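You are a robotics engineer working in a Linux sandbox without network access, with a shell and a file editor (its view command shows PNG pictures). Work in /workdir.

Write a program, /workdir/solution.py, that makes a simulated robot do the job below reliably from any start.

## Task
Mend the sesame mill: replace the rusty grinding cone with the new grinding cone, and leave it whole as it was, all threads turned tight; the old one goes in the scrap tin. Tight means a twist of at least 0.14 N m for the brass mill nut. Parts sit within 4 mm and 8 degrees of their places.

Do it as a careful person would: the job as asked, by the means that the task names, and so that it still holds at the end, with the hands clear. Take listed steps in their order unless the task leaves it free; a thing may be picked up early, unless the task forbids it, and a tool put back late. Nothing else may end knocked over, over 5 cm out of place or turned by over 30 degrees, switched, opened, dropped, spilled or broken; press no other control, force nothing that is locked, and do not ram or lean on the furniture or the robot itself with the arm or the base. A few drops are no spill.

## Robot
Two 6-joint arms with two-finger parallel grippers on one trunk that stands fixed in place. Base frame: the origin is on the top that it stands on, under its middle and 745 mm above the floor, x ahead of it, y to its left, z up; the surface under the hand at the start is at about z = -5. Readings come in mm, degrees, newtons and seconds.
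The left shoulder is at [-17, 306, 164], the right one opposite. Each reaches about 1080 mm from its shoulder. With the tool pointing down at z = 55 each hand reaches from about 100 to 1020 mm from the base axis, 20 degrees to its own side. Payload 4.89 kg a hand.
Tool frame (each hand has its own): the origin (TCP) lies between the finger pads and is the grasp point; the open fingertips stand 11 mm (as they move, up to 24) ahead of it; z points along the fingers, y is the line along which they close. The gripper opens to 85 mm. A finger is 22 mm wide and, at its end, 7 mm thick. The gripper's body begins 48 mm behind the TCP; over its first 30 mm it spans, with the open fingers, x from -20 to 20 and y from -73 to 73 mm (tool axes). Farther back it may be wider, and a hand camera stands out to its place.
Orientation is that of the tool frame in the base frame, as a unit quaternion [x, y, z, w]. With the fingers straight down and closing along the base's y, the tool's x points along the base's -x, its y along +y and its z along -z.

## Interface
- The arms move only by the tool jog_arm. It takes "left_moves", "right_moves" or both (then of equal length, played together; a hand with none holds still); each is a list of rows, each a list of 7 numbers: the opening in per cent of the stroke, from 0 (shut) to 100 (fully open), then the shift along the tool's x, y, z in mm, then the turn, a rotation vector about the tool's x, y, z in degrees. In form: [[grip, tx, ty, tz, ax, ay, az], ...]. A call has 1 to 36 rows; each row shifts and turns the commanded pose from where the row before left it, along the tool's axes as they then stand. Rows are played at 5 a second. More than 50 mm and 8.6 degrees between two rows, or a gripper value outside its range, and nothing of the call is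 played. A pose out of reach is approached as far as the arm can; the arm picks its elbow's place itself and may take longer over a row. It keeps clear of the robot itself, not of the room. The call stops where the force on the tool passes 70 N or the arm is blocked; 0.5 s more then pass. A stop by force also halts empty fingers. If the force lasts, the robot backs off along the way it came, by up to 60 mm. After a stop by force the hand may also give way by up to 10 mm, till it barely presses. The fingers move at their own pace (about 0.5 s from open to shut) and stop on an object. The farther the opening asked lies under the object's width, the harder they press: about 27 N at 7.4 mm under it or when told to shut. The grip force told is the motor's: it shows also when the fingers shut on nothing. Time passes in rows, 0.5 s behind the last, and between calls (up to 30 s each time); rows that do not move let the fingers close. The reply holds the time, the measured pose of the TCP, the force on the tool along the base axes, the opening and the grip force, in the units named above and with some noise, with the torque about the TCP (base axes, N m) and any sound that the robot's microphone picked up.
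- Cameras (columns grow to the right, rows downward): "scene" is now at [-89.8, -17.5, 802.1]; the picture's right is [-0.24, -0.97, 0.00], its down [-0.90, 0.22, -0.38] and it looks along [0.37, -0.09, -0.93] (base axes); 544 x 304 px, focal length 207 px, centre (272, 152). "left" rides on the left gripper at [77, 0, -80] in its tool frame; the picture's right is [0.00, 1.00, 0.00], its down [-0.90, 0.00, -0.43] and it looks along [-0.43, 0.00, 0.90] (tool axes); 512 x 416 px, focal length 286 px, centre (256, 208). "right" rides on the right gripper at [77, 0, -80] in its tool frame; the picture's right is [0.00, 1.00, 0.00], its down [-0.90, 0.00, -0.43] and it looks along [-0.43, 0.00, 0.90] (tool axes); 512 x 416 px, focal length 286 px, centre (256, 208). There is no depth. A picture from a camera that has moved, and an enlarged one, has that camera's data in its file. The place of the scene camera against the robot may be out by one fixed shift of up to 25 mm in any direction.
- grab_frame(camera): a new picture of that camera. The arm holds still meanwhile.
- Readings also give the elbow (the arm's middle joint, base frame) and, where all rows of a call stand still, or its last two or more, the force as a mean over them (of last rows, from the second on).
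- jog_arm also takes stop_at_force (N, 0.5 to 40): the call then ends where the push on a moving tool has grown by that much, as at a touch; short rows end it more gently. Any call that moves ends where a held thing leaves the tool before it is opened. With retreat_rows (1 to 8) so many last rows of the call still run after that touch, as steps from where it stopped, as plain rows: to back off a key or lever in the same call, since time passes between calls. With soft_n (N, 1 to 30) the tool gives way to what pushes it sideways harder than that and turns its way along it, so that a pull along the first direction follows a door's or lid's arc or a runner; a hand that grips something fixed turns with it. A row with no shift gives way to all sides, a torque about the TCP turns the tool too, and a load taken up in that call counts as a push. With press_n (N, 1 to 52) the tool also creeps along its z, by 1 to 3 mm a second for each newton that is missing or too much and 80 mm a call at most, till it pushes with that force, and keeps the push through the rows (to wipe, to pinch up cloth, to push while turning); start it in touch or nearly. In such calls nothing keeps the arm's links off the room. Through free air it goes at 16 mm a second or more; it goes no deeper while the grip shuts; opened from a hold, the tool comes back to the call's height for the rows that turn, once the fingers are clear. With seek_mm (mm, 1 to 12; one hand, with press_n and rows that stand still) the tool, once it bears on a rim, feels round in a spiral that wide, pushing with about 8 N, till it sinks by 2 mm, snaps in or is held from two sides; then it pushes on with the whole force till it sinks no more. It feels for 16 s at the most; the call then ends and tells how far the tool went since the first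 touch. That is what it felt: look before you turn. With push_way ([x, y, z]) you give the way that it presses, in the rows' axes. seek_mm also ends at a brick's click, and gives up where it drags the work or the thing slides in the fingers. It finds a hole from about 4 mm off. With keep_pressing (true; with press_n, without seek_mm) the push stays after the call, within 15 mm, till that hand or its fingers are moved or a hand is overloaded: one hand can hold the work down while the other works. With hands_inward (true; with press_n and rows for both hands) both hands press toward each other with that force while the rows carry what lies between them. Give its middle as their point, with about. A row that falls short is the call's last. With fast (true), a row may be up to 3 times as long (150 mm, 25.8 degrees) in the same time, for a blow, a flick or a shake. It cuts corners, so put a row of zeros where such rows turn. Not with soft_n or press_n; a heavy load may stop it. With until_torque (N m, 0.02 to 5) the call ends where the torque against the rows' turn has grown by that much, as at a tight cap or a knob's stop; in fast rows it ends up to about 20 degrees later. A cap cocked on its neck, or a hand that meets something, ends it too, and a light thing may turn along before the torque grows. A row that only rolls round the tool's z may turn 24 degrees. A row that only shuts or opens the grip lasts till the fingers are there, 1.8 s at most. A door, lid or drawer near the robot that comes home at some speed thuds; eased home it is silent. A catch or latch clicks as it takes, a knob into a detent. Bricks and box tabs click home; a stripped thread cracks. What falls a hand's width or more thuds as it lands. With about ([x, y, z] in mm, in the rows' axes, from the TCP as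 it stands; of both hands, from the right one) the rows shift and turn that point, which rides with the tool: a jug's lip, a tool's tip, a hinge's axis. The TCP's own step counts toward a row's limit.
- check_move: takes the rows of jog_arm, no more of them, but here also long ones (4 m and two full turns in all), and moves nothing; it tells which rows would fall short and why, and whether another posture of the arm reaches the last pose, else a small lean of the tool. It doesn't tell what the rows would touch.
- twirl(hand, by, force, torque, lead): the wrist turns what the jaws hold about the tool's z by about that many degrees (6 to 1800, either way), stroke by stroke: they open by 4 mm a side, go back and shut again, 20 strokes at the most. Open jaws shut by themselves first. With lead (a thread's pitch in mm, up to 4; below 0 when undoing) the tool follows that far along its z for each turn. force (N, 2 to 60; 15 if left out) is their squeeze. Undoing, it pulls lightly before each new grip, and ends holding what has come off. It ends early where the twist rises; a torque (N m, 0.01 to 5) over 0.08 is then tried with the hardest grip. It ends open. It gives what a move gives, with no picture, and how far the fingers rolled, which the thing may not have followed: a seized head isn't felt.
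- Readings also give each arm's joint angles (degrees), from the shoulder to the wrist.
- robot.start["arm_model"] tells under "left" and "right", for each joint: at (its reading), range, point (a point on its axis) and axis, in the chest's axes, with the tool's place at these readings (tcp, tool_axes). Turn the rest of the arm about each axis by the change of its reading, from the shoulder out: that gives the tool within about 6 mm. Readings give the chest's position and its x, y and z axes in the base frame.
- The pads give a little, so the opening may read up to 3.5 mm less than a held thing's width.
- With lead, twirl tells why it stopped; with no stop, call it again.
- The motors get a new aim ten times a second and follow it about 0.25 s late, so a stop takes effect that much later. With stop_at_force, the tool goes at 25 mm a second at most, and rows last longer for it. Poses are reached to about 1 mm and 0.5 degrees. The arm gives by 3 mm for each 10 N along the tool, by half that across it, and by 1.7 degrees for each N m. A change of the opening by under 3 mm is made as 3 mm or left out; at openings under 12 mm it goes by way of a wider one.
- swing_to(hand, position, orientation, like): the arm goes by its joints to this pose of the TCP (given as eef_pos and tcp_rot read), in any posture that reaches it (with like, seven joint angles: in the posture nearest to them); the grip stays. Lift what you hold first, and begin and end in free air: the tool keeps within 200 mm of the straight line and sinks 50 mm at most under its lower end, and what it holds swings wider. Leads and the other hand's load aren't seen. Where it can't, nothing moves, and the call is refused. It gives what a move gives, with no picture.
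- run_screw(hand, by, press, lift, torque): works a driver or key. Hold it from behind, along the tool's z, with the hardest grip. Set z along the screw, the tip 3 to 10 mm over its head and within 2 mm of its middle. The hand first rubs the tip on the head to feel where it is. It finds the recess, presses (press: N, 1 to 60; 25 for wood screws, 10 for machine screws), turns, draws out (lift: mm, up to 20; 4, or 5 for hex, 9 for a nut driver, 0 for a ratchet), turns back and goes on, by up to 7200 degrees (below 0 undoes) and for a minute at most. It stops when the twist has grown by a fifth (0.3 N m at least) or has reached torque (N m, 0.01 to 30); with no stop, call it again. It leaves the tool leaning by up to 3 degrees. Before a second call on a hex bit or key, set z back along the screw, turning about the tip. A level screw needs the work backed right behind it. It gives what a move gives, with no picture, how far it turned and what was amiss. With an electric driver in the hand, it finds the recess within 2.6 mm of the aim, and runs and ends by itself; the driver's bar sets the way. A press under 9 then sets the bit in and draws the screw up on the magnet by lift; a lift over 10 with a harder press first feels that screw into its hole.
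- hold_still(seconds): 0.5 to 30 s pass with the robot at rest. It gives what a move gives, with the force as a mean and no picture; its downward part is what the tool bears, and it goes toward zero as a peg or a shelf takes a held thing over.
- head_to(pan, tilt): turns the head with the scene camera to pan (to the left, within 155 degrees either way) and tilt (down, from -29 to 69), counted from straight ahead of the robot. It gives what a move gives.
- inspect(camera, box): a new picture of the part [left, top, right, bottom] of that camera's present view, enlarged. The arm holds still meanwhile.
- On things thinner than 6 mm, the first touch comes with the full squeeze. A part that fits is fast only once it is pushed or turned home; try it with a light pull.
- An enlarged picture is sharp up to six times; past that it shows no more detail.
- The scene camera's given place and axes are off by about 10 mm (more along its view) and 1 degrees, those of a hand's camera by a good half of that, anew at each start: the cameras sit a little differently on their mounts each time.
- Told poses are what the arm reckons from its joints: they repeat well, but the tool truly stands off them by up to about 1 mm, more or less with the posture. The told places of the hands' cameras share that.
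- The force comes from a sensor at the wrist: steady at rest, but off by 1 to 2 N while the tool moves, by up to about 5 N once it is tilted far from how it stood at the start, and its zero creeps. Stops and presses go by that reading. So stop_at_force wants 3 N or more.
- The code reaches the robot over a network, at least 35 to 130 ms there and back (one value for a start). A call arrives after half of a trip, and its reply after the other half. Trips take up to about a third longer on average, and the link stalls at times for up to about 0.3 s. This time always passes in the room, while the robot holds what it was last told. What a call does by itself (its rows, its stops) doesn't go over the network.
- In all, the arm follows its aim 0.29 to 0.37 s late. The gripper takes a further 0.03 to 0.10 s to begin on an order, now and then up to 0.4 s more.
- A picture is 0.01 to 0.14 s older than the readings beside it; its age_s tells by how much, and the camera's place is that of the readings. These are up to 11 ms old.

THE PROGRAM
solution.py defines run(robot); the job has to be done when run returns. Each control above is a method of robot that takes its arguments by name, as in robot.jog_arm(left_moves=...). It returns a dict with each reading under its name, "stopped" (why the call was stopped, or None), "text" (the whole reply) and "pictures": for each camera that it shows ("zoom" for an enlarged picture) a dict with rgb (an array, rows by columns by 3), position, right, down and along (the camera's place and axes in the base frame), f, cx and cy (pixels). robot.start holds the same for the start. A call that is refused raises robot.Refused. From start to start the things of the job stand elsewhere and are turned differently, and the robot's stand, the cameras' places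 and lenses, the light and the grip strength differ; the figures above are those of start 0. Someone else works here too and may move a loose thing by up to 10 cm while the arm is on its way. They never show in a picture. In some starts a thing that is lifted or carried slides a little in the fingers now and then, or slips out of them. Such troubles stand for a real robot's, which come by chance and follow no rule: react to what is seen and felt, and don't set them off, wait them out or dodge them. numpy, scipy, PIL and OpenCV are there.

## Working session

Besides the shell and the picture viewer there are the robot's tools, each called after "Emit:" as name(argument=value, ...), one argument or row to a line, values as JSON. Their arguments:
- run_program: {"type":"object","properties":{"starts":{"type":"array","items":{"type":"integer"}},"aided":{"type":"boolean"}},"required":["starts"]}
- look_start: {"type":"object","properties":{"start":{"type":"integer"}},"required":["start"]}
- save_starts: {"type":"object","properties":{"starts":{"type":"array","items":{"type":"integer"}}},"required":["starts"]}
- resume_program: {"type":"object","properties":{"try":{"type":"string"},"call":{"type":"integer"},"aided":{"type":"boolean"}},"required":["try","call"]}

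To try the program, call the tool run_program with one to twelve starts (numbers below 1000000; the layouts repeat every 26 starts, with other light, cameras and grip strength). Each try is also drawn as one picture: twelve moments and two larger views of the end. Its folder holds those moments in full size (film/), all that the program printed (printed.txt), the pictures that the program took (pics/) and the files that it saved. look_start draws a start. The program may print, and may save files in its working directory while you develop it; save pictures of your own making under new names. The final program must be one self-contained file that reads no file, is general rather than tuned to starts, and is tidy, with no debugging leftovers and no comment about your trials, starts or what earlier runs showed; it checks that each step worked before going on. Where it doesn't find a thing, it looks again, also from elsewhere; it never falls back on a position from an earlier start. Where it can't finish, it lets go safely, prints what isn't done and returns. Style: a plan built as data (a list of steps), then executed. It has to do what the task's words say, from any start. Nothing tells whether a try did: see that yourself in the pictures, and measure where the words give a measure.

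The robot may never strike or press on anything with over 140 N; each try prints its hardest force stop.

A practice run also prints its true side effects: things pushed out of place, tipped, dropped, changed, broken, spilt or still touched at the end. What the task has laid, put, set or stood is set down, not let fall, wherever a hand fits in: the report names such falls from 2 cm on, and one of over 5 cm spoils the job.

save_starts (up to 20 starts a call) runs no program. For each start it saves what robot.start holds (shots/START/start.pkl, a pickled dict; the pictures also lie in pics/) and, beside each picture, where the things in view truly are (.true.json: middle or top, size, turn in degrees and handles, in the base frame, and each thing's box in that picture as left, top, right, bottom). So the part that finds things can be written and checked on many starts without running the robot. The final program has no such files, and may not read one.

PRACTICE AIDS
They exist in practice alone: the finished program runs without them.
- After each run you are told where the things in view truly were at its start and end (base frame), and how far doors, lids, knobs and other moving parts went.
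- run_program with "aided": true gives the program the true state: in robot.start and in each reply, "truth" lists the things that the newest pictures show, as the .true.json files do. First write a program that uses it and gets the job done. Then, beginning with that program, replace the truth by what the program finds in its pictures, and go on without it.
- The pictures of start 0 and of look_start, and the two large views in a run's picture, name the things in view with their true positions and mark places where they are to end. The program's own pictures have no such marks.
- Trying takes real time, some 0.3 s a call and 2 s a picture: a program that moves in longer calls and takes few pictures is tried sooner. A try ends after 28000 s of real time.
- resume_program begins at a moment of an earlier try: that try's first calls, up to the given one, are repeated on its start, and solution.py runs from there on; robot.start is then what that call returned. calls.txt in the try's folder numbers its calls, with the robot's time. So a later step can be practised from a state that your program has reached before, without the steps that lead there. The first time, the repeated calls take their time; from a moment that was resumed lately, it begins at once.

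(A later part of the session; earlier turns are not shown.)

```bash
cd /workdir && cat src/d_arm.py src/f_move.py
```

```text
from c_view import *

# ---------------------------------------------------------------- the robot

UPPER_ARM, FOREARM, WRIST_ASIDE, WRIST_AHEAD, HAND_LENGTH = 425.0, 392.0, 134.0, 100.0, 242.0
ROLL_LIMIT = 165.0
STROKE = 85.0
UP = np.array([0.0, 0.0, 1.0])
MAST = Shape(screens=[lathe((56, -10), (56, 90), sides=12), block((-120, 62), (-32, 32), (60, 130)),
                      np.vstack([ring(24, 120, 8, x=-15), ring(26, 740, 8, x=-140)])])


class Setback(Exception):
    """Something did not go as meant; the step may be tried again."""


class Cramped(Setback):
    """The arm at work lacks room; the other one may have more."""


class Link:
    """The robot's controls and its newest readings."""

    def __init__(self, robot):
        self.robot, self.readings = robot, dict(robot.start)

    def call(self, control, **arguments):
        try:
            reply = getattr(self.robot, control)(**arguments)
        except self.robot.Refused as refusal:
            raise Setback(f'{control} was refused: {refusal}') from refusal
        self.readings.update(reply)
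        return reply


def fingertip(opening):
    return np.sqrt(57.5 ** 2 - (opening / 2 - 5.5) ** 2) - 32.5


def finger_shape(opening):
    half, tip = opening / 2, fingertip(opening)
    return Shape(screens=[block((-x, x), (side * half, side * y), zs) for side in (1, -1) for x, y, zs in (
        (12, half + 8, (tip - 40, tip)), (12, half + 20, (tip - 40, tip - 4)), (18, 75, (-70, tip - 30)))])


def hand_balls(opening):
    """Rows of (x, y, z, radius) in the tool frame that fill fingers, gripper, camera and last wrist link."""
    half, tip = opening / 2, fingertip(opening)
    finger = [(x, half + 3.5, z, 4.5) for x in (-7.5, 7.5) for z in (tip - 4, tip - 12)]
    finger += [(x, half + 6, tip - 22, 7.5) for x in (-4, 4)]
    finger += [(0, half + 17, tip - 53, 17), (0, half / 2 + 36, -52, 20)]
    body = [(0, 0, -75, 30), (0, 0, -110, 42), (0, 0, -150, 44), (0, 0, -195, 46), (0, 0, -250, 52),
            (82, 0, -92, 35), (48, 0, -125, 26)]
    return np.array(finger + [(x, -y, z, radius) for x, y, z, radius in finger] + body)


def between(start, end, share):
    pose = start @ turn(*share * rotvec(inv(start) @ end))
    pose[:3, 3] += share * (end - start)[:3, 3]
    return pose


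def divided(start, end, length, angle):
    count = int(max(apart(start, end) / length, norm(rotvec(inv(start) @ end)) / angle)) + 1
    return [between(start, end, (k + 1) / count) for k in range(count)]


class Arm:
    """One arm. A stance is the TCP's x, y, z and the wrist's pitch, lean and roll; snags are stances where it stuck."""

    def __init__(self, link, name):
        self.link, self.name, self.side = link, name, 1 if name == 'right' else -1
        self.shoulder = np.add(link.readings['chest position'], link.readings['arm_model'][name]['point'][0])
        self.camera = Camera(name, link.readings['pictures'][name], lambda: self.pose)
        self.aim, self.opening, self.snags = self.pose, min(self.width, STROKE), []

    def reading(self, name):
        return np.array(self.link.readings[f'{self.name}_{name}'], float)

    @property
    def width(self):
        return float(self.reading('grip_width'))

    @property
    def pose(self):
        pose = shift(*self.reading('eef_pos'))
        pose[:3, :3] = Rotation.from_quat(self.reading('tcp_rot')).as_matrix()
        return pose

    def plane(self, points, aside):
        """Forward and inward axes of the arm when the points lie that far beside its plane."""
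        x, y = np.moveaxis(points[..., :2] - self.shoulder[:2], -1, 0)
        heading = np.arctan2(y, x) - self.side * np.arcsin(np.clip(aside / np.hypot(x, y), -1, 1))
        forward = np.stack([np.cos(heading), np.sin(heading), 0 * heading], -1)
        return forward, self.side * np.cross(UP, forward)

    def stance(self, pose):
        x, y, z, place = pose[:3].T
        forward, inward = self.plane(place - HAND_LENGTH * z, WRIST_ASIDE)
        pitch = np.arctan2(-z @ forward, -z[2])
        ahead = np.cos(pitch) * forward - np.sin(pitch) * UP
        return np.r_[place, np.degrees([pitch, np.arcsin(z @ inward), np.arctan2(ahead @ y, -ahead @ x)])]

    def postures(self, stances):
        """For each stance: the tool's pose, balls that fill the links, and the degrees left to any joint's end."""
        place, (pitch, lean, roll) = stances[:, :3], np.radians(stances[:, 3:].T[..., None])
        forward, inward = self.plane(place, WRIST_ASIDE + HAND_LENGTH * np.sin(lean[:, 0]))
        ahead = np.cos(pitch) * forward - np.sin(pitch) * UP
        z = np.sin(lean) * inward - np.cos(lean) * (np.sin(pitch) * forward + np.cos(pitch) * UP)
        x = -np.cos(roll) * ahead - np.sin(roll) * np.cross(z, ahead)
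        tools = np.tile(np.eye(4), (len(stances), 1, 1))
        tools[:, :3] = np.stack([x, np.cross(z, x), z, place], -1)
        wrist = place - HAND_LENGTH * z - WRIST_AHEAD * ahead - WRIST_ASIDE * inward - self.shoulder
        span = np.maximum(norm(wrist), 1.0)
        bend = np.arccos(np.clip((span ** 2 - UPPER_ARM ** 2 - FOREARM ** 2) / (2 * UPPER_ARM * FOREARM), -1, 1))
        raised = (np.arctan2((wrist * forward).sum(1), wrist[:, 2])
                  - np.arctan2(FOREARM * np.sin(bend), UPPER_ARM + FOREARM * np.cos(bend)))
        elbow = UPPER_ARM * (np.sin(raised)[:, None] * forward + np.cos(raised)[:, None] * UP)
        links = [(0 * elbow - 110 * UP, 76), (0 * elbow, 68), (80 * inward, 61), (150 * inward, 61)]
        links += [(194 * inward + x * forward + y * UP, 20) for x, y, _ in ring(41, 0, 8) if y < 1]
        links += [(share * elbow + 138 * inward, 58) for share in (0.17, 0.33, 0.5, 0.67, 0.83)]
        links += [(elbow + aside * inward, 68) for aside in (152, 80, 7)]
        links += [(elbow + share * (wrist - elbow) + 7 * inward, 50) for share in (0.2, 0.36, 0.52, 0.68, 0.84)]
        links += [(elbow + 1.025 * (wrist - elbow), 58), (wrist + 65 * inward, 52)]
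        links += [(wrist + WRIST_ASIDE * inward + out * ahead, radius) for out, radius in ((-12, 56), (50, 52))]
        balls = np.stack([np.c_[self.shoulder + centres, np.full(len(stances), radius)] for centres, radius in links], 1)
        raised, bend, pitch, lean, roll = np.degrees([raised, bend, pitch[:, 0], lean[:, 0], roll[:, 0]])
        slack = np.min([raised + 90, 160 - bend, bend - 10, raised + bend - pitch + 60, 70 - abs(lean),
                        ROLL_LIMIT - abs(roll), 180 - 100 * abs((wrist * inward).sum(1))], axis=0)
        return tools, balls, slack

    def jog(self, poses, turning=8.5, **options):
        """Goes through the poses, each in one row if a row can be that long; tells whether an asked-for stop came."""
        while poses:
            poses = [pose for start, end in zip([self.aim, *poses], poses) for pose in divided(start, end, 49, turning)]
            way, poses = [self.aim, *poses[:36]], poses[36:]
            steps = [inv(before) @ after for before, after in zip(way, way[1:])]
            rows = [np.r_[100 * self.opening / STROKE, step[:3, 3], rotvec(step)].round(4).tolist() for step in steps]
            stopped = self.link.call('jog_arm', **{f'{self.name}_moves': rows}, **options)['stopped']
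            self.reckon(way[0], way[-1], stopped or 'press_n' in options)
            if stopped and 'asked' not in stopped and 'seek_mm' not in options:
                if 'left the tool' not in stopped:
                    self.snags.append(self.stance(self.pose))
                raise Setback(stopped)
            if stopped:
                return True
        return False

    def reckon(self, start, end, astray):
        """Rows count from the commanded pose, which is not told: blends the pose asked for with the one measured."""
        measured = self.pose
        self.aim = between(end, measured, 1.0 if norm(rotvec(inv(end) @ measured)) > 1.5 else 0.15)
        trust = 1.0 if astray or apart(end, measured) > 3 else 0.25 + min(apart(start, end) / 600, 0.5)
        self.aim[:3, 3] = between(end, measured, trust)[:3, 3]

    def glide(self, goal, speed=120.0, rest=0, **options):
        """Goes straight to a pose at so many mm a second, then stands still for some rows."""
        return self.jog(divided(self.aim, goal, speed / 5, 6) + [goal] * rest, **options)

    def settle(self, goal, tolerance=0.3):
        for _ in range(6):
            self.glide(goal)
            if norm((self.pose - goal)[:2, 3]) < tolerance:
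                return

    def roll(self, angle, pace=22.0, lead=0.0, **options):
        """Turns about the tool's axis by pace degrees a row, advancing by lead for each full turn."""
        count = int(abs(angle) / pace) + 1
        turned = np.linspace(0, angle, count + 1)[1:]
        return self.jog([self.aim @ shift(z=lead * part / 360) @ turn(z=part) for part in turned], 23, **options)

    def grip(self, opening):
        self.opening = float(np.clip(opening, 0, STROKE))
        self.jog([self.aim] * 2)

    def feel(self):
        """The force and the torque on the tool at rest, along the base axes."""
        self.jog([self.aim] * 3)
        return self.reading('force'), self.reading('moment')
from e_world import *

# ---------------------------------------------------------------- moving clear of everything

OVERHEAD = 300.0
UPRIGHT_REACH = 770.0
Parking = namedtuple('Parking', 'reach height most_heading')
PARKINGS = [Parking(220, 450, 70), Parking(220, 580, 110), Parking(380, 580, 70), Parking(170, 710, 110)]


def least_gap(obstacle, balls):
    return (obstacle.distance(balls[..., :3]) - balls[..., 3]).min(-1)


def crowding(bench, arm, stances, obstacles, load=True):
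    """For each stance, the least gap to an obstacle or a joint's end, and a cost.

    The cost grows as any gap shrinks, where the arm enters room that is not known to be free, and near snags.
    """
    links, hand, slack = bench.balls(arm, stances, load)
    moving, trunk = np.concatenate([links[:, 2:], hand], 1), links[:, None, :14]
    head = Balls(np.r_[bench.head.pose[:3, 3], 90])
    gaps = [least_gap(MAST, moving) - 10, *(least_gap(obstacle, moving) for obstacle in (head, *obstacles))]
    gaps.append((moving[..., 2] - moving[..., 3]).min(1) - bench.ground.level)
    gaps.append((norm(hand[:, :, None, :3] - trunk[..., :3]) - hand[:, :, None, 3] - trunk[..., 3]).min((1, 2)) - 33)
    gaps = np.array([*gaps, 2 * slack])
    costs = np.exp(-np.maximum(gaps, -50) / 12).sum(0) + 3 * ramp(gaps[0], 14, 4)
    costs += 3 * ramp(least_gap(bench.ground, np.concatenate([links[:, -8:], hand], 1)), 30, -60)
    outside = (beyond(bench.ground.walls, moving) + moving[..., 3]).max(1)
    costs += 3 * np.maximum(outside / 35 + 1, 0) ** 2 + 30 * ramp(outside, -8, 15)
    for snag in arm.snags:
        costs += 19 * ramp(norm(links - arm.postures(snag[None])[1])[:, -8:].mean(1), 120, 30)
    return gaps.min(0), costs


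def rate(bench, arm, poses, but=(), start=None):
    """For each pose, the cost of having the hand there and of turning it so; infinite where it has no room."""
    stances = np.array([arm.stance(pose) for pose in poses])
    gaps, costs = crowding(bench, arm, stances, bench.obstacles(arm, but), load=False)
    turning = abs(stances - arm.stance(arm.aim if start is None else start))[:, 3:].sum(1)
    reached = abs(arm.postures(stances)[0] - poses).max((1, 2)) < 0.01
    return np.where(reached & (gaps > -3) & (costs < 36), costs + 6 * ramp(gaps, 1.5, -3) + turning / 600, np.inf)


def cheapest(options, costs, purpose):
    if min(costs, default=np.inf) == np.inf:
        raise Cramped(f'the hand has no room to {purpose}')
    return options[int(np.argmin(costs))]


def stepped(corners, fineness=1):
    """The stances, one a row, along straight legs between corners, with a halt at each."""
    legs = [corners[0][None]]
    for start, end in zip(corners, corners[1:]):
        rows = int(np.ceil(max(norm((end - start)[:3]) / 42, abs(end - start)[3:].sum() / 8 + norm((end - start)[:2]) / 60)))
        if rows:
            legs += [np.linspace(start, end, rows * fineness + 1)[1:], np.tile(end, (fineness, 1))]
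    return np.vstack(legs)


def ways(arm, start, end):
    yield [start, end]
    outward = ((start + end) / 2)[:2] - arm.shoulder[:2]
    for height in (130, 200, 270, 340, 410, 480):
        if height > min(start[2], end[2]):
            up, over = (np.r_[stance[:2], max(stance[2], height), stance[3:]] for stance in (start, end))
            yield [start, up, over, end]
            for place in (arm.shoulder[:2] + 450 * outward / norm(outward), arm.shoulder[:2] + (300, 300 * arm.side)):
                yield [start, up, np.r_[place, height, start[3:]], np.r_[place, height, end[3:]], over, end]


def best_way(bench, arm, candidates, obstacles):
    """The cheapest list of corners along which nothing is touched, with its cost; loads stay low and well over the table."""
    best = np.inf, None
    for corners in candidates:
        stances = stepped(corners, 3)
        if 0.05 * len(stances) < best[0]:
            gaps, costs = crowding(bench, arm, stances, obstacles)
            if bench.held and arm is bench.arm:
                costs += stances[:, 2] / 3000 + 0.3 * ramp(beyond(bench.ground.outline, stances), -150, 0)
            ends = min(gaps[0], gaps[-1], 8)
            cost = (costs + 0.05).sum() + 10 * max(ends - gaps.min(), 0)
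            if gaps.min() > min(ends, 0) - 4 and cost < best[0]:
                best = cost, corners
    return best


def follow(arm, corners):
    if corners is None:
        raise Cramped(f'the {arm.name} arm has no clear way')
    poses = list(arm.postures(stepped(corners))[0])
    arm.jog(poses[1:] or poses)
    if apart(arm.pose, poses[-1]) > 5:
        arm.snags.append(corners[-1])
        raise Setback(f'the {arm.name} hand fell short of its goal')


def make_way(bench, swept):
    """Moves the idle arm off the room that the working arm needs, and as far as may be from over the mill."""
    idle = bench.idle
    start = idle.stance(idle.aim)
    over_mill = Balls(*(np.r_[bench.mill.pose[:2, 3], height, 120] for height in (290, 400, 510)))

    def room(stance, needed=swept):
        return least_gap(needed, np.concatenate(bench.balls(idle, stance[None])[:2], 1))[0]

    def hindrance(stance):
        return 300 * np.exp(-room(stance) / 30) + 100 * np.exp(-max(room(stance, over_mill), 0) / 40)

    def parked(heading, reach, height):
        place = idle.shoulder + apply(turn(z=idle.side * heading), (reach, idle.side * WRIST_ASIDE, 0))
        return np.r_[place[:2], height, 0, 0, start[5]]

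    if room(start) > 60:
        return
    ends = [(parked(heading, reach, height), 4 * max(abs(heading) - 70, 0))
            for reach, height, most in PARKINGS for heading in range(-most, most + 1, 10)]
    up = np.r_[start[:2], max(start[2], 400), start[3:]]
    detours = [[], *([parked(heading, 420, 500)] for heading in (-20, 10, 40))]
    least, corners = hindrance(start) - 10, [start]
    for bother, end in sorted(((hindrance(end) + extra, end) for end, extra in ends), key=lambda option: option[0]):
        if bother < least and room(end) > room(start):
            cost, way = best_way(bench, idle, [[start, up, *detour, end] for detour in detours],
                                 [*bench.standing(), bench.body(bench.arm)])
            if cost / 3 + bother < least:
                least, corners = cost / 3 + bother, way
    if room(corners[-1]) < 15:
        raise Cramped(f'the {idle.name} arm cannot get out of the way')
    if len(corners) > 1:
        follow(idle, corners)


def travel(bench, pose, then=()):
    """Brings the working hand to a pose; then lists poses that it will go on to, which also need room."""
    arm = bench.arm
    _, corners = best_way(bench, arm, ways(arm, arm.stance(arm.aim), arm.stance(pose)), bench.obstacles(arm))
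    if corners is not None:
        stances = np.vstack([stepped(corners), *map(arm.stance, then)])
        make_way(bench, Balls(*bench.balls(arm, stances)[:2]))
    follow(arm, corners)


def facing(arm, point, distance, wrist):
    """The tool's pose that has the point that far ahead of it, with this pitch, lean and roll."""
    return arm.postures(np.r_[point, wrist][None])[0][0] @ shift(z=-distance)


def all_round(arm, point):
    return [facing(arm, point, 0, (0, 0, roll)) for roll in range(-150, 151, 30)]


def far_off(arm, point):
    """Tells whether the hand cannot get over a point, and has to lean out towards it."""
    return norm((point - arm.shoulder)[:2]) > UPRIGHT_REACH


def hover(bench, point):
    """Brings the hand high over a point, or near there, turned as suits the arm; tells whether there was room."""
    arm, over = bench.arm, np.r_[point[:2], OVERHEAD + 80 * bool(bench.held)]
    choices = [[pose for spot in spots for pose in all_round(arm, spot)] for spots in ([over], over + ring(110, 0, 8))]
    if far_off(arm, point):
        choices.append([facing(arm, point, OVERHEAD, (-pitch, 0, 0)) for pitch in (30, 40, 50)])
    for poses in choices:
        costs = rate(bench, arm, poses)
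        if min(costs) < 5:
            with suppress(Cramped):
                travel(bench, poses[int(np.argmin(costs))])
                return True
    return False
```

```bash
cd /workdir && cat src/e_world.py src/g_look.py
```

```text
from d_arm import *

# ---------------------------------------------------------------- what is where

CELL = 5.0


def signed_distance(mask):
    return CELL * (ndimage.distance_transform_edt(~mask) - ndimage.distance_transform_edt(mask))


def beyond(bounds, points):
    return (points[..., :2] @ bounds[:, :2].T + bounds[:, 2]).max(-1)


class Ground:
    """The table: its level, where it is bare, and how far each place is from large things that are not table.

    Its grid covers the robot's surroundings and those of the spot that the head looks at.
    outline bounds the table as far as it was seen, and walls the room as far as it is known to be free.
    """

    def __init__(self, head):
        self.level, self.outline, self.walls = -5.0, np.zeros((1, 3)), np.array([[0, 0, -500]])
        gaze = apply(head, UP * (self.level - head[2, 3]) / min(head[2, 2], -0.4))[:2].round(-1)
        bounds = zip(np.minimum(gaze - 400, (-300, -850)), np.maximum(gaze + 400, (800, 850)))
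        self.grid = np.stack(np.meshgrid(*(np.arange(*ends, CELL) for ends in bounds), indexing='ij'), -1)
        self.bare, self.room = np.zeros(self.grid.shape[:2], bool), np.full(self.grid.shape[:2], 500.0)

    @property
    def points(self):
        return np.dstack([self.grid, np.full(self.bare.shape, self.level)])

    def look_up(self, layer, points):
        cells = np.clip(np.rint((points[..., :2] - self.grid[0, 0]) / CELL), 0, np.array(layer.shape) - 1).astype(int)
        return layer[cells[..., 0], cells[..., 1]]

    def seen(self, view, margin):
        return view.unscreened(self.points, margin)

    def coloured(self, view):
        return sample(view.hues['table'], view.pixels(self.points)) > 0.3

    def chart(self, view, things, feet, free):
        """Takes for the table the even areas that reach in between the things and the feet; free are points in the room."""
        shade = cv2.GaussianBlur(np.log(sample(view.smooth, view.pixels(self.points)) + 8), (0, 0), 0.8)
        even = np.hypot(*np.gradient(shade, axis=(0, 1))).max(-1) < 0.025
        areas, _ = ndimage.label(ndimage.binary_erosion(even & self.coloured(view) & self.seen(view, -10)))
        standing = np.vstack([feet, *(apply(thing.pose, thing.kind.bulk.corners) for thing in things)])
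        amid = beyond(ConvexHull(standing[:, :2]).equations, self.grid) < 0
        self.bare = ndimage.binary_dilation(np.isin(areas, 1 + np.flatnonzero(np.bincount(areas[amid])[1:] > 15)))
        known = self.bare | amid
        self.outline = ConvexHull(self.grid[known]).equations
        self.walls = ConvexHull(np.vstack([self.grid[known], free[:, :2]])).equations
        nearest = ndimage.distance_transform_edt(~(known | self.seen(view, 25)), return_indices=True)[1]
        self.room = signed_distance(signed_distance(~known[tuple(nearest)]) < -70) - 55

    def update(self, view):
        self.bare &= ~ndimage.binary_opening(self.seen(view, 15) & ~self.coloured(view))

    def slide(self, offset):
        self.bare, self.room = (ndimage.shift(layer, offset[:2] / CELL, order=0, mode='nearest')
                                for layer in (self.bare, self.room))
        for bounds in (self.outline, self.walls):
            bounds[:, 2] -= bounds[:, :2] @ offset[:2]

    def likelihood(self, spots):
        """How likely a thing is to be met at these spots: most within the table's outline."""
        within = ((spots[..., :2] > self.grid[0, 0]) & (spots[..., :2] < self.grid[-1, -1])).all(-1)
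        return within * (0.25 + 0.75 * ramp(beyond(self.outline, spots), 40, -20))

    def distance(self, points):
        height = points[..., 2] - self.level
        return np.maximum(self.look_up(self.room, points) + 0.3 * height, height - 280)


class Thing:
    """A thing of the job and its pose in the base frame, or None while it is not known; balks are grasps that failed."""

    def __init__(self, name, kind):
        self.name, self.kind, self.pose, self.last_pose, self.balks = name, kind, None, None, []

    def lose(self):
        if self.pose is not None:
            self.pose, self.last_pose = None, self.pose

    @property
    def middle(self):
        return apply(self.pose, self.kind.shape.middle)

    def distance(self, points):
        return self.kind.distance(apply(inv(self.pose), points))


class Bench:
    """All that is known of the robot and the things; arm is the one at work, and held is the part in its hand.

    cramped lists an arm once for each time that it has lacked room in the present step.
    home is the spot where the mill stood, if it had to be fetched from there.
    """

    def __init__(self, robot):
        self.link = Link(robot)
        self.arm, self.idle = Arm(self.link, 'right'), Arm(self.link, 'left')
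        self.head, self.head_offset = Camera('scene', robot.start['pictures']['scene']), np.zeros(3)
        self.ground = Ground(self.head.pose)
        self.things = {name: Thing(name, kind) for name, kind in KINDS.items()}
        self.mill, self.tin, self.leaflet, self.nut, self.crank, self.rusty_cone, self.new_cone = self.things.values()
        self.parts = self.nut, self.crank, self.rusty_cone, self.new_cone
        self.held, self.hold, self.cramped, self.home = None, np.eye(4), [], None

    def standing(self, but=()):
        return [thing for thing in self.things.values() if thing.pose is not None and thing not in (*but, self.held)]

    def obstacles(self, arm, but=()):
        """What an arm has to go round: the things, and that much of the other arm as cannot make way."""
        other = self.idle if arm is self.arm else self.arm
        column = (np.r_[other.shoulder + z * UP, radius] for z, radius in ((-110, 105), (0, 95), (130, 90), (260, 90)))
        return [*self.standing(but), Balls(*column)]

    def seat(self, part):
        return self.mill.pose @ shift(z=part.kind.seat)

    def on_spindle(self, pose):
        local = inv(self.mill.pose) @ pose
        return norm(local[:2, 3]) < 8 and 70 < local[2, 3] < SPINDLE_TOP and tilt_of(pose) < 10

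    def on_mill(self, pose):
        """Tells whether a part is up on the mill, be it on the spindle or anyhow in the hopper."""
        local = inv(self.mill.pose) @ pose
        return norm(local[:2, 3]) < 100 and 70 < local[2, 3] < SPINDLE_TOP + 15

    def wedged(self, part):
        """Tells whether a part is the nut, fallen in between the cone and the hopper's wall."""
        return part is self.nut and self.on_mill(part.pose) and (part.pose - self.mill.pose)[2, 3] < HOPPER_TOP

    def in_tin(self, point):
        return self.tin.pose is not None and bool((abs(apply(inv(self.tin.pose), point)[:2]) < (70, 55)).all())

    def floor(self, point):
        """The level on which a part would rest there."""
        on_board = (abs(apply(inv(self.mill.pose), point)[:2]) < MILL.shape.size[:2] / 2).all()
        return self.ground.level + (TIN_FLOOR if self.in_tin(point) else BOARD_TOP * on_board)

    def note(self, thing, pose):
        """Takes down a thing's new pose, and tells whether there is one; what sits on or in the thing goes along."""
        if pose is None:
            return False
        if thing in (self.mill, self.tin) and thing.pose is not None:
            if abs(wrap(yaw_of(pose) - yaw_of(thing.pose))) > 90:
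                pose = pose @ turn(z=180)
            for part in self.standing(but=[thing]):
                if self.on_mill(part.pose) if thing is self.mill else self.in_tin(part.middle):
                    part.pose = pose @ inv(thing.pose) @ part.pose
        thing.pose = pose
        return True

    def balls(self, arm, stances, load=True):
        """For each stance, rows of (x, y, z, radius) that fill the links and the hand, and the joints' slack."""
        tools, links, slack = arm.postures(stances)
        holding = arm is self.arm and self.held
        hand = hand_balls(arm.width if holding else arm.opening)
        if holding and load:
            points = self.held.kind.shape.points
            points = apply(self.hold, points[::len(points) // 50])
            hand = np.vstack([hand, np.c_[points, np.full(len(points), 4.0)]])
        centres = np.einsum('nij,kj->nki', tools[:, :3, :3], hand[:, :3]) + tools[:, None, :3, 3]
        return links, np.dstack([centres, np.broadcast_to(hand[:, 3], centres.shape[:2])]), slack

    def body(self, arm):
        return Balls(*self.balls(arm, arm.stance(arm.pose)[None])[:2])

    def screens(self, camera, sought):
        mounted = sought in self.parts and sought.pose is not None and self.on_mill(sought.pose)
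        screens = [(SPINDLE if mounted and thing is self.mill else thing.kind.bulk, thing.pose)
                   for thing in self.standing(but=[sought])]
        for arm in (self.arm, self.idle):
            if camera is arm.camera:
                links = arm.postures(arm.stance(arm.pose)[None])[1]
                screens += [(Balls(links), np.eye(4)), (finger_shape(arm.width), arm.pose)]
            else:
                screens.append((self.body(arm), np.eye(4)))
        if self.held not in (None, sought):
            screens.append((self.held.kind.bulk, self.arm.pose @ self.hold))
        return screens + [(MAST, np.eye(4))]

    def picture(self, camera, sought=None, box=None):
        if box is None:
            picture = self.link.call('grab_frame', camera=camera.name)['pictures'][camera.name]
        else:
            picture = self.link.call('inspect', camera=camera.name, box=[*map(round, box)])['pictures']['zoom']
        if camera is self.head:
            camera.mount = told_pose(picture)
            self.correct_head(0)
        return View(picture, camera, self.screens(camera, sought))

    def correct_head(self, offset):
        self.head_offset += offset
        self.head.error = inv(self.head.mount) @ shift(*self.head_offset) @ self.head.mount

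    def turn_head(self, pan, tilt):
        self.link.call('head_to', pan=float(pan), tilt=float(tilt))
        self.picture(self.head)

    def close_up(self, camera, thing, poses, margin):
        points = np.vstack([apply(pose, thing.kind.shape.corners) for pose in poses])
        return self.picture(camera, thing, camera.box(points, margin))
from f_move import *

# ---------------------------------------------------------------- finding and measuring

SEEN, SURELY_SEEN = 0.42, 0.5
ELBOW_ROOM = 345.0
EASY_REACH = 480.0
SIDES = range(0, 360, 30)
LOOKOUTS = [(190, (0, 0, 0)), (150, (22, 0, 30)), (150, (-6, 22, -30)),
            *((125, (0, 0, roll)) for roll in (-135, -45, 45, 135))]


def leeway(bench, camera, thing, pose):
    """How far a thing may be off a supposed pose: along x, y and z, and turned about them."""
    if thing not in bench.parts and not camera.calibrated:
        return 10, 10, 20, 0.003, 0.003, 10
    if bench.on_spindle(pose):
        return 5, 5, 3, *[1 if thing is bench.crank else 0.02] * 2, 10
    if bench.on_mill(pose):
        return 10, 10, 10, 10, 10, 10
    if tilt_of(pose) > 10:
        return 10, 10, 0.5, 3, 3, 10
    return 10, 10, 0.003, 0.003, 0.003, 10


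def measure(bench, camera, thing, poses, radius):
    """Takes a close-up and fits the thing within radius mm of any of the poses: the pose or None, and its agreement."""
    view = bench.close_up(camera, thing, poses, radius + 3)
    fits = []
    for tilt in {round(tilt_of(pose) / 20) for pose in poses}:
        alike = [pose for pose in poses if round(tilt_of(pose) / 20) == tilt]
        spread = leeway(bench, camera, thing, alike[0])
        if spread[2] > 10:
            alike = [shift(*share * (view.eye - pose[:3, 3])) @ pose for pose in alike for share in (0, -0.03, 0.03)]
        fits.append(match(view, thing.kind.shape, alike, radius, spread))
    pose, score = max(fits, key=lambda fit: fit[1])
    if thing in (bench.tin, bench.leaflet):
        pose = shift(*view.on_plane(view.pixels(pose[:3, 3]), bench.ground.level)) @ turn(z=yaw_of(pose))
    return pose if score > SEEN else None, score


def resting_poses(bench, camera, thing, place):
    level = bench.floor(place) if thing in bench.parts else bench.ground.level
    return thing.kind.resting(camera.pose[:3, 3], place, level, 7.5)


def spot(bench, camera, thing):
    """Looks all over a camera's view for a thing: its pose, or None."""
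    shape, boxes = thing.kind.shape, [None]
    if camera is bench.head and thing in bench.parts:
        boxes = [np.r_[left, top, left + 0.4, top + 0.4] * np.tile(camera.size, 2)
                 for left, top in product((0.14, 0.46), (0.13, 0.45))]
    found = [sighting for box in boxes for sighting in
             sightings(bench.picture(camera, thing, box), thing.kind, bench.ground.level, bench.ground.likelihood)]
    places, fits = [], [(None, 0.0)]
    for pose, score in sorted(found, key=lambda sighting: -sighting[1]):
        place = apply(pose, shape.middle)
        if score > 0.08 and len(places) < 4 and fits[-1][1] < 0.6 and all(norm(place - other) > 30 for other in places):
            places.append(place)
            fits.append(measure(bench, camera, thing, resting_poses(bench, camera, thing, place), max(35, 8 * shape.grain)))
    pose, score = max(fits, key=lambda fit: fit[1])
    return pose if score > SURELY_SEEN or not camera.calibrated else None


def look_round(bench, thing):
    """Looks for a thing with the head as it stands, then turned to either side; tells whether it was found."""
    if bench.note(thing, spot(bench, bench.head, thing)):
        return True
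    pan, tilt = bench.link.readings['head pan, tilt']
    for side in (-80, 80):
        bench.turn_head(side, tilt)
        if bench.note(thing, spot(bench, bench.head, thing)):
            break
    bench.turn_head(pan, tilt)
    return thing.pose is not None


def discover(bench, thing):
    """Finds a thing while the arms stay where they are; gives the camera that sees it."""
    if look_round(bench, thing):
        return bench.head
    for arm, roll in product((bench.arm, bench.idle), (0, -120, 120)):
        if arm.aim[2, 3] > 300:
            arm.roll(roll - arm.stance(arm.aim)[5])
            if bench.note(thing, spot(bench, arm.camera, thing)):
                return arm.camera
    raise Setback(f'the {thing.name} is nowhere to be seen')


def places_to_look(bench, thing):
    """Where a thing was last, where the head camera takes it to be, and then all over the table."""
    last = next(pose for pose in (thing.pose, thing.last_pose, bench.tin.pose) if pose is not None)[:3, 3]
    yield last
    grid = bench.ground.points[20::40, 10::40].reshape(-1, 3)
    for count, point in enumerate(sorted(grid[bench.ground.likelihood(grid) == 1], key=lambda point: norm(point - last))):
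        pose = None if count % 3 else spot(bench, bench.head, thing)
        if pose is not None:
            yield pose[:3, 3]
        yield point


def wedged_nut(bench, views):
    """The nut's pose if the views show brass between the cone and the hopper's wall, else None."""
    poses = [bench.mill.pose @ turn(z=heading) @ WEDGED for heading in range(0, 360, 3)]
    points = np.array([apply(pose, lathe((5, 10), (13, 7), (13, 14), sides=12)) for pose in poses])
    seen = [view.unscreened(points) for view in views]
    brass = [sample(view.hues['brass'], view.pixels(points)) for view in views]
    shares = np.multiply(seen, brass).sum((0, 2)) / (np.sum(seen, (0, 2)) + 1)
    return poses[shares.argmax()] if shares.max() > 0.35 else None


def fell_on_mill(bench, part):
    """Looks from all sides whether a part lost near the mill sits or hangs on the spindle or lies in the hopper."""
    arm, mill = bench.arm, bench.mill.pose
    if part.last_pose is None or norm((part.last_pose - mill)[:2, 3]) > 200:
        return False
    seat, kind = bench.seat(part), part.kind
    rise = min(kind.entry, 15)
    guesses = [([seat @ shift(z=z) @ turn(z=yaw) for z in (0, rise) for yaw in range(0, kind.rests[0][1], 6)], 4),
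               (kind.tumbled(apply(seat, (0, 0, rise + 10)), (0, 0, 8), 40), 12)]
    if part is not bench.nut:
        guesses.append((kind.tumbled(apply(mill, (0, 0, HOPPER_TOP + 5)), kind.shape.middle, 160), 45))
    stations, views, best = all_round(arm, apply(mill, (0, 0, OVERHEAD)))[::3], [], (None, SURELY_SEEN)
    part.pose = None
    for station in compress(stations, rate(bench, arm, stations) < 5):
        travel(bench, station)
        part.pose = seat
        views.append(bench.picture(arm.camera, part))
        best = max(best, *(measure(bench, arm.camera, part, *guess) for guess in guesses), key=lambda fit: fit[1])
        part.pose = best[0]
    if views and part is bench.nut and part.pose is None:
        part.pose = wedged_nut(bench, views)
    return part.pose is not None


def find(bench, thing):
    """Searches for a thing with the hand camera; the light tin may have been shifted by a part that lies by it."""
    for count, point in enumerate(places_to_look(bench, thing)):
        pose = spot(bench, bench.arm.camera, thing) if hover(bench, point) else None
        if pose is not None and thing in bench.parts and bench.tin.distance(pose[:3, 3]) < 120:
            confirm(bench, bench.tin, 30)
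        if bench.note(thing, pose) or count == 0 and fell_on_mill(bench, thing):
            return
    raise Cramped(f'the {thing.name} is nowhere to be seen')


def confirm(bench, thing, radius=12):
    """Measures a thing anew with the hand camera; tells whether it is in view."""
    camera, pose = bench.arm.camera, thing.pose
    if thing not in bench.parts:
        poses = [pose @ turn(z=yaw) for yaw in (0, -5, 5)]
    elif bench.on_spindle(pose):
        if not confirm(bench, bench.mill):
            find(bench, bench.mill)
        upright = shift(*thing.pose[:3, 3]) @ turn(z=yaw_of(thing.pose))
        poses, radius = [upright @ turn(z=yaw) @ turn(y=SAG * (thing is bench.crank)) for yaw in thing.kind.yaws], 4
    elif bench.on_mill(pose):
        poses = [pose]
    else:
        poses = [pose, *resting_poses(bench, camera, thing, thing.middle)]
    if bench.note(thing, measure(bench, camera, thing, poses, radius)[0]) or bench.note(thing, spot(bench, camera, thing)):
        return True
    if thing in bench.parts:
        thing.lose()
    return False


def orient_mill(bench, camera):
    """The board looks the same from either end: takes the end that the crank points to for its front."""
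    mill, crank = bench.mill, bench.crank
    crank.pose = bench.seat(crank)
    pose, _ = measure(bench, camera, crank, [crank.pose @ turn(z=yaw) @ turn(y=SAG) for yaw in range(0, 360, 6)], 6)
    if pose is not None:
        if abs(yaw_of(inv(mill.pose) @ pose)) > 90:
            mill.pose = mill.pose @ turn(z=180)
        crank.pose = bench.seat(crank) @ turn(z=yaw_of(inv(mill.pose) @ pose))
    elif camera.calibrated:
        raise Setback('the crank is not seen on the mill')


def survey(bench):
    """Finds the things roughly, and the bare table between them."""
    camera = discover(bench, bench.mill)
    orient_mill(bench, camera)
    drop = (bench.ground.level - bench.mill.pose[2, 3]) * UP
    bench.note(bench.mill, shift(*drop) @ bench.mill.pose)
    if camera is bench.head:
        bench.correct_head(drop)
    discover(bench, bench.tin)
    arms = bench.arm, bench.idle
    feet = np.vstack([ring(70, 0) + arm.shoulder for arm in arms])
    free = np.vstack([np.r_[ring(ELBOW_ROOM, 0) + arm.shoulder, ring(90, 0) + arm.pose[:3, 3]] for arm in arms])
    bench.ground.chart(bench.picture(bench.head), [bench.mill, bench.tin], feet, free)
    look_round(bench, bench.leaflet)
    bench.note(bench.new_cone, spot(bench, bench.head, bench.new_cone))


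def fit_camera(views, sights, level_pose, whole):
    """The hand camera's error and the mill's pose that agree with every view; sights are the mill's poses as seen."""
    camera, shape = views[0].camera, MILL.shape

    def unpack(values):
        return (camera.error @ shift(*values[:3]) @ turn(*values[3:6]),
                shift(*values[6:9]) @ level_pose @ turn(z=values[9]))

    def misses(values):
        error, pose = unpack(values)
        return np.concatenate([(view.pixels(apply(pose, shape.points[::20]), view.told @ error)
                                - view.pixels(apply(sight, shape.points[::20]))).ravel()
                               for view, sight in zip(views, sights)])

    def layout(values):
        error, pose = unpack(rough + values)
        return [(view, view.told @ error, *item) for view in views
                for item in [(shape, pose)] + whole * [(NUT.shape, pose @ shift(z=NUT.seat))]]

    rough = least_squares(misses, np.zeros(10)).x
    return unpack(rough + fit_edges(layout, np.full(10, 3.0), (3, 3, 2, 1.5, 1, 0.7, 0.5, 0.5)))


def lookouts(bench, arm, side):
    rim = apply(bench.mill.pose, (0, 0, HOPPER_TOP))
    pitch, farther = (-50, 50) if far_off(arm, rim) else (0, 0)
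    return [facing(arm, rim, distance + farther, apply(shift(pitch) @ turn(z=side), wrist)) for distance, wrist in LOOKOUTS]


def lookout_costs(bench, arm):
    return [rate(bench, arm, lookouts(bench, arm, side)).sum() for side in SIDES]


def calibrate(bench):
    """Looks at the mill from several sides to learn how the hand camera sits, and so where the mill truly stands."""
    arm, mill = bench.arm, bench.mill
    arm.opening = STROKE
    side = cheapest(SIDES, lookout_costs(bench, arm), 'look at the mill')
    views, sights = [], []
    for index in range(len(LOOKOUTS)):
        poses = lookouts(bench, arm, side)
        travel(bench, poses[index], poses)
        view = bench.close_up(arm.camera, mill, [mill.pose], 15 if index else 60)
        sight, score = match(view, MILL.shape, [mill.pose @ turn(z=yaw) for yaw in range(-12, 13, 4)],
                             30 if index else 60, (10, 10, 10, 1, 1, 10))
        if score < SEEN:
            find(bench, mill)
            raise Setback('the mill is not where it was')
        views.append(view)
        sights.append(sight)
        bench.note(mill, shift(*sight[:3, 3]) @ turn(z=yaw_of(sight)))
    alone = sum(agreement(view, MILL.shape, sight) for view, sight in zip(views, sights))
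    before = arm.camera.error
    arm.camera.error, pose = fit_camera(views, sights, mill.pose, whole=not bench.idle.camera.calibrated)
    if sum(agreement(view, MILL.shape, pose) for view in views) < 0.7 * alone:
        arm.camera.error = before
        raise Setback('the views of the mill do not agree')
    arm.camera.calibrated, bench.ground.level = True, pose[2, 3]
    bench.note(mill, pose)


def pick_arm(bench):
    """Puts the arm with most room to work."""
    things = [thing for thing in (bench.mill, bench.tin, bench.new_cone) if thing.pose is not None]
    sites = np.array([thing.middle + rise * UP for thing, rise in zip(things, (110, 80, 40))])

    def bother(arm):
        at_mill, *others = (rate(bench, arm, all_round(arm, site), bench.parts) for site in sites)
        return (min(at_mill.max() + min(lookout_costs(bench, arm)) / 3, 20) + sum(min(*costs, 3) for costs in others)
                + abs(norm(sites - arm.shoulder) - EASY_REACH).sum() / 200
                - 30 * arm.camera.calibrated + 100 * bench.cramped.count(arm))

    if things and not bench.held:
        bench.arm, bench.idle = sorted((bench.arm, bench.idle), key=bother)
        if bench.idle.camera.calibrated and not bench.arm.camera.calibrated:
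            calibrate(bench)


def take_bearings(bench):
    """Calibrates the working hand's camera, and corrects the head camera by it."""
    mill = bench.mill
    sight, _ = measure(bench, bench.head, mill, [mill.pose], 45)
    calibrate(bench)
    if sight is not None and apart(mill.pose, sight) < 0.07 * apart(mill.pose, bench.head.pose):
        offset = (mill.pose - sight)[:3, 3]
        bench.correct_head(offset)
        bench.ground.slide(offset)
        for thing in set(bench.standing()) - {mill, bench.crank}:
            thing.pose = thing.kind.laid(thing.pose, thing.middle + offset, bench.ground.level)
    for part in (bench.nut, bench.rusty_cone):
        part.pose = bench.seat(part)
    orient_mill(bench, bench.arm.camera)
```

```bash
cd /workdir && cat src/b_models.py; cat dev/rp.py | head -80; sed -n 322,345p src/h_steps.py
```

```text
from a_geom import *

# ---------------------------------------------------------------- the things of the job
# Each has its origin under its axis, z up as it sits in the mill; the crank points along x.

BOARD_TOP, HOPPER_TOP, SPINDLE_TOP = 17.3, 142.0, 198.6
NUT_TRAVEL = 7.3
SAG = 4.5
TIN_FLOOR = 4.0
UPRIGHT = np.eye(4)
WEDGED = shift(35, 0, 127) @ turn(y=-90)


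class Kind:
    """How a thing looks, the room it takes, and the ways it can rest: (tipping, period of its look in yaw)."""

    def __init__(self, shape, bulk, rests):
        self.shape, self.bulk, self.rests = shape, Shape(screens=bulk), rests

    def distance(self, points):
        return self.bulk.distance(points)

    def lowest(self, pose):
        return apply(pose, self.shape.corners)[:, 2].min()

    def laid(self, attitude, spot, level):
        """The pose in which it rests on that level with its middle over the spot."""
        middle = apply(attitude, self.shape.middle)
        return shift(spot[0] - middle[0], spot[1] - middle[1], level - self.lowest(attitude)) @ attitude

    def resting(self, eye, spot, level, step, anchor=None):
        """All poses in which it rests on that level with the anchor, or else its middle, in line with eye and spot."""
        poses = [self.laid(turn(z=yaw) @ tipping, spot, level)
                 for tipping, period in self.rests for yaw in np.arange(0, period, step)]
        anchors = [apply(pose, self.shape.middle if anchor is None else anchor) for pose in poses]
        return [shift(*(eye + (spot - eye) * (point - eye)[2] / (spot - eye)[2] - point)) @ pose
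                for pose, point in zip(poses, anchors)]


class MillKind(Kind):
    """The mill's body, whose hopper is hollow round the spindle."""

    hollow = Shape(screens=[lathe((27, 114), (80, 171), sides=24)])

    def distance(self, points):
        return np.maximum(self.bulk.distance(points), np.minimum(-self.hollow.distance(points), norm(points[..., :2]) - 5))


Waist = namedtuple('Waist', 'x z width sides slants')


class PartKind(Kind):
    """A part of the mill: it fits every symmetry degrees, at the height seat, after sliding on by entry.

    It stands in the first of its rests and lies in the second. The fingers take it at one of its waists, best
    at the first, turned by any of the angles in sides and leaning from its axis by any of those in slants.
    """

    def __init__(self, shape, bulk, rests, waists, symmetry, seat, entry):
        super().__init__(shape, bulk, rests)
        self.waists, self.symmetry, self.seat, self.entry = waists, symmetry, seat, entry
        self.waist, self.width = waists[0].z, waists[0].width
        self.yaws = [yaw for yaw in range(-42, 43, 6) if abs(yaw) <= rests[0][1] / 2]

    def tumbled(self, point, anchor, most_tilt):
        """Poses of all attitudes up to that tilt, with the anchor at a point."""
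        return [shift(*point) @ turn(z=heading) @ turn(y=tilt) @ turn(z=roll) @ inv(shift(*anchor))
                for tilt in range(20, most_tilt + 1, 20) for heading in np.arange(0, 360, 20 / np.sin(np.radians(tilt)))
                for roll in range(0, self.rests[0][1], 24)]


def cone_kind(colour):
    shape = Shape([lathe((16.5, 0), (24, 30), (13, 34)), lathe((13, 34), (13, 85)),
                   block((-8.75, 8.75), (-8.75, 8.75), (85, 100))],
                  marks=[(ring(5.9, 100), (0, 0, 1)), (ring(5.9, 0), (0, 0, -1))],
                  paint=[(colour, np.vstack([lathe((19, 10), (22, 22), (18.5, 32), (13, 48), (13, 63), (13, 78), sides=8),
                                             ring(8.75, 93, 4), oblong(7, 7, 100)]))])
    bulk = [lathe((17, 0), (25, 30), (13, 35), sides=12), lathe((13.5, 34), (13.5, 85), sides=12),
            block((-8.5, 8.5), (-8.5, 8.5), (85, 99))]
    rests = [(UPRIGHT, 90), *((turn(y=tilt) @ turn(z=roll), 360) for tilt, roll in product((99.5, 72), (22.5, -22.5)))]
    flats = np.arange(22.5, 360, 45)
    waists = [Waist(0, 72, 24, flats, range(0, 166, 15)), Waist(0, 27, 47, flats, range(90, 151, 15))]
    return PartKind(shape, bulk, rests, waists, symmetry=90, seat=83.0, entry=115.6)


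def leaflet_kind():
    face = shift(y=-95, z=2) @ turn(x=62)
    sheet = apply(face, block((-210, 210), (0, 297), (-0.5, 0)))

    def printed(spots):
        return apply(face, [(u, v, 0) for u, v in spots])

    drawings = [[(76, 15), (187, 15), (187, 113), (76, 113)], [(-181, 168), (-128, 138), (-88, 165)],
                [(-55, 41), (8, 10), (56, 39)]]
    paint = [('brown', printed(product((85, 178), (25, 103)))),
             ('brown', printed([(-155, 165), (-132, 155), (-108, 165), (-132, 185), (-28, 38), (5, 26), (32, 38), (0, 60)])),
             ('paper', printed([*product((-190, -75, 62), (65, 95, 140, 200)),
                                (-25, 145), (60, 283), (180, 283), (190, 190)]))]
    shape = Shape([sheet], [(printed(drawing), face[:3, 2]) for drawing in drawings], paint=paint, tint=0.85, spacing=8)
    return Kind(shape, [np.vstack([sheet, oblong(210, 97, 0)]) * (1.05, 1, 1)], [(UPRIGHT, 360)])


SPINDLE = Shape(screens=[lathe((4.5, 183), (4.5, SPINDLE_TOP), sides=8)])
MILL = MillKind(
    Shape([block((-84.7, 84.7), (-74.6, 74.6), (0, BOARD_TOP)), lathe((51.7, BOARD_TOP), (51.7, 24.4)),
           lathe((32.6, 113.5), (57.1, 139.7), (55.8, HOPPER_TOP), sides=96)],
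          screens=[lathe((32.6, 75), (32.6, 113.5), sides=12), lathe((26, 24), (26, 75), sides=8),
                   lathe((18, 139), (23, 201), sides=8)],
          paint=[('brown', np.vstack([oblong(75, 65, 17.5), oblong(75, 25, 17.5), oblong(30, 65, 17.5)]))], spacing=4),
    [block((-85, 85), (-75, 75), (0, 18)), lathe((55, 18), (59, 142), sides=12), lathe((6, 140), (6, 199), sides=8)],
    [(UPRIGHT, 180)])
TIN = Kind(
    Shape([rounded(74.6, 59.6, 10, 0, 30)], paint=[('blue', np.vstack([oblong(55, 40, 30), oblong(20, 15, 30)]))],
          spacing=4),
    [block((-75, 75), (y, y + 4), (0, 30)) for y in (-60, 56)] + [block((x, x + 4), (-60, 60), (0, 30)) for x in (-75, 71)],
    [(UPRIGHT, 180)])
NUT = PartKind(
    Shape([lathe((15.05, 5), (15.05, 16), sides=48), lathe((8, 0), (8, 5))],
          marks=[(ring(4.35, 16, 24), (0, 0, 1)), (ring(4.35, 0, 24), (0, 0, -1))],
          paint=[('brass', np.vstack([ring(10, 16, 8), ring(15, 10, 8), ring(11.5, 5, 8)]))]),
    [lathe((15.5, 0), (15.5, 16), sides=12)],
    [(UPRIGHT, 1), (turn(y=90), 360), (turn(y=180), 1)],
    [Waist(0, 10.5, 30, range(0, 360, 30), range(0, 181, 15))], symmetry=30, seat=184.0, entry=7.3)
CRANK = PartKind(
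    Shape([block((-15.9, 15.9), (-15.9, 15.9), (0, 14.8)), block((15.9, 98), (-6.8, 6.8), (0.5, 5.9)),
           lathe((7, 5.9), (11.3, 30), (11.7, 40), (10, 44), sides=16, x=88)],
          marks=[(oblong(9.35, 9.35, 14.8), (0, 0, 1)), (oblong(9.35, 9.35, 0), (0, 0, -1))],
          paint=[('brass', np.vstack([ring(6, 44, 4, 88), ring(11.3, 30, 6, 88)])),
                 ('black', np.vstack([oblong(12.5, 12.5, 14.8), oblong(12.5, 12.5, 0),
                                      block((30, 45, 60), (0,), (0.5, 5.9))]))]),
    [block((-16, 16), (-16, 16), (0, 15)), block((16, 98), (-7, 7), (0, 6)), lathe((12, 6), (12, 44), sides=8, x=88)],
    [(turn(y=pitch) @ turn(x=roll), 360) for pitch, roll in ((0, 0), (3.3, 90), (3.3, -90), (5, 53), (5, -53), (197.3, 0))],
    [Waist(0, 7.5, 32, (0, 180), (0, 15, 30, 165, 180)), Waist(88, 34, 23, (90, 270), range(15, 136, 15)),
     Waist(88, 34, 23, range(45, 360, 90), (30, 45, 60))],
    symmetry=360, seat=168.5, entry=14.5)
KINDS = {'mill': MILL, 'scrap tin': TIN, 'leaflet': leaflet_kind(), 'nut': NUT, 'crank': CRANK,
         'rusty cone': cone_kind('brown'), 'new cone': cone_kind('steel')}
"""offline replay: ns, bench, ev = replay(run_dir, upto, current=False); ev lists (call no, view, shape, poses, args, result) of every match"""
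import sys, pickle, glob, os, cv2, numpy as np, re, io, contextlib
from PIL import Image
def rundir(r,s=None): return sorted(glob.glob(f'/workdir/runs/{int(r):03d}_start{"*" if s is None else s}'))[0]
def unpack(rep):
    rep=dict(rep); rep['pictures']={k:{**p,'rgb':cv2.imdecode(p['rgb'],1)} for k,p in rep['pictures'].items()}; return rep
class End(BaseException): pass
class Fake:
    class Refused(Exception): pass
    def __init__(s,rec,upto): s.rec=rec; s.n=0; s.upto=upto; s.start=unpack(rec[0][2])
    def __getattr__(s,name):
        def call(**k):
            if s.n>=min(s.upto,len(s.rec)-1): raise End()
            s.n+=1; nm,k0,rep=s.rec[s.n]
            if nm!=name: print('diverged at',s.n,nm,name); raise End()
            if isinstance(rep,str): raise s.Refused(rep)
            return unpack(rep)
        return call
def source():
    return '\n\n'.join(re.sub(r'^from [a-z]_\w+ import \*\n\n','',open(f).read()) for f in sorted(glob.glob('/workdir/src/*.py')))
def replay(d,upto=10**9,current=False,each=None):
    src=source() if current else open(d+'/solution.py').read().split('# ---- development only')[0]
    full=open(d+'/solution.py').read().split('# ---- development only')
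    src+=''.join('\n#'+x for x in full[2:])
    ns={'print':lambda *a:None,'_print':lambda *a:None,'_say':lambda *a:None}; exec(compile(src,'sol','exec'),ns); rob=Fake(pickle.load(open(d+'/rec.pkl','rb')),upto); ev=[]; views={}; B=[]
    m=ns['match']
    def match(view,shape,poses,*a,**k):
        r=m(view,shape,poses,*a,**k); ev.append(dict(n=view.n,view=view,shape=shape,poses=poses,args=a,res=r,err=view.camera.error.copy()))
        if each: each(ns,ev.pop())
        return r
    ns['match']=match; pic=ns['Bench'].picture
    def picture(b,*a,**k):
        if not B: B.append(b)
        v=pic(b,*a,**k); v.n=rob.n; views[0 if each else rob.n]=v; return v
    ns['Bench'].picture=picture
    try: ns['run'](rob)
    except End: pass
    ns['match']=m
    return ns,B[0],ev,views
def draw(view,items,k=1,text=''):
    im=cv2.resize(view.rgb,None,fx=k,fy=k,interpolation=cv2.INTER_CUBIC if k>1 else cv2.INTER_AREA)
    for j,(shape,pose) in enumerate(items):
        _,px,_=view.outline(shape,pose)
        for u,v in (px+.5)*k-.5: cv2.circle(im,(int(round(u)),int(round(v))),1,[(0,255,0),(255,0,255),(0,255,255),(255,0,0)][j%4],-1)
    cv2.putText(im,text,(5,15),0,.5,(255,0,0),1)
    return im
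def drawev(e,k=1,tag=''):
    v=e['view']; old=v.camera.error; v.camera.error=e['err']; im=draw(v,[(e['shape'],e['res'][0])],k,f"{tag}#{e['n']} {e['res'][1]:.2f}"); v.camera.error=old; return im
def sheet(ims,n,path='/tmp/m.png'):
    h=max(i.shape[0] for i in ims); w=max(i.shape[1] for i in ims)
    W=np.zeros((h*((len(ims)+n-1)//n),w*min(n,len(ims)),3),np.uint8)
    for k,i in enumerate(ims): W[k//n*h:k//n*h+i.shape[0],k%n*w:k%n*w+i.shape[1]]=i
    Image.fromarray(W).save(path)
if __name__=='__main__':
    mode=sys.argv[1]; d=rundir(sys.argv[2],sys.argv[3]); N=[int(x) for x in sys.argv[4:]]; k=1 if len(N)<=6 else .75
    if mode=='raw':
        rec=pickle.load(open(d+'/rec.pkl','rb')); ims=[]
        for n in N:
            im=cv2.resize(list(unpack(rec[n][2])['pictures'].values())[0]['rgb'],None,fx=k,fy=k,interpolation=cv2.INTER_AREA); cv2.putText(im,f'#{n}',(5,15),0,.5,(255,0,0),1); ims.append(im)
    else:
        ns,b,ev,views=replay(d,max(N),mode=='cur'); ims=[drawev(e,k) for e in ev if e['n'] in N]
    sheet(ims,3 if k==1 else 4)
            measured = False
            continue
        tool, arm.opening = part.pose @ grasp.tool, grasp.opening
        threaded = part is bench.nut and bench.on_spindle(part.pose)
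        if threaded:
            tool = nut_grip(bench, arm.stance(arm.aim)[5])
        try:
            travel(bench, tool @ shift(z=-HOVER), all_round(arm, tool[:3, 3]) if threaded else [tool])
        except Cramped:
            part.balks.append(tool)
            raise
        if measured or bench.wedged(part):
            touched = arm.glide(tool, stop_at_force=GUARD)
            if apart(arm.pose, tool) > (2 if touched else 5):
                part.balks.append(tool)
                raise Setback(f'the fingers did not get round the {part.name}')
            return grasp
        before = part.middle
        measured = confirm(bench, part) and norm(part.middle - before) < 15
    raise Cramped(f'the {part.name} could not be measured')


def take(bench, part, place):
    arm = bench.arm
```

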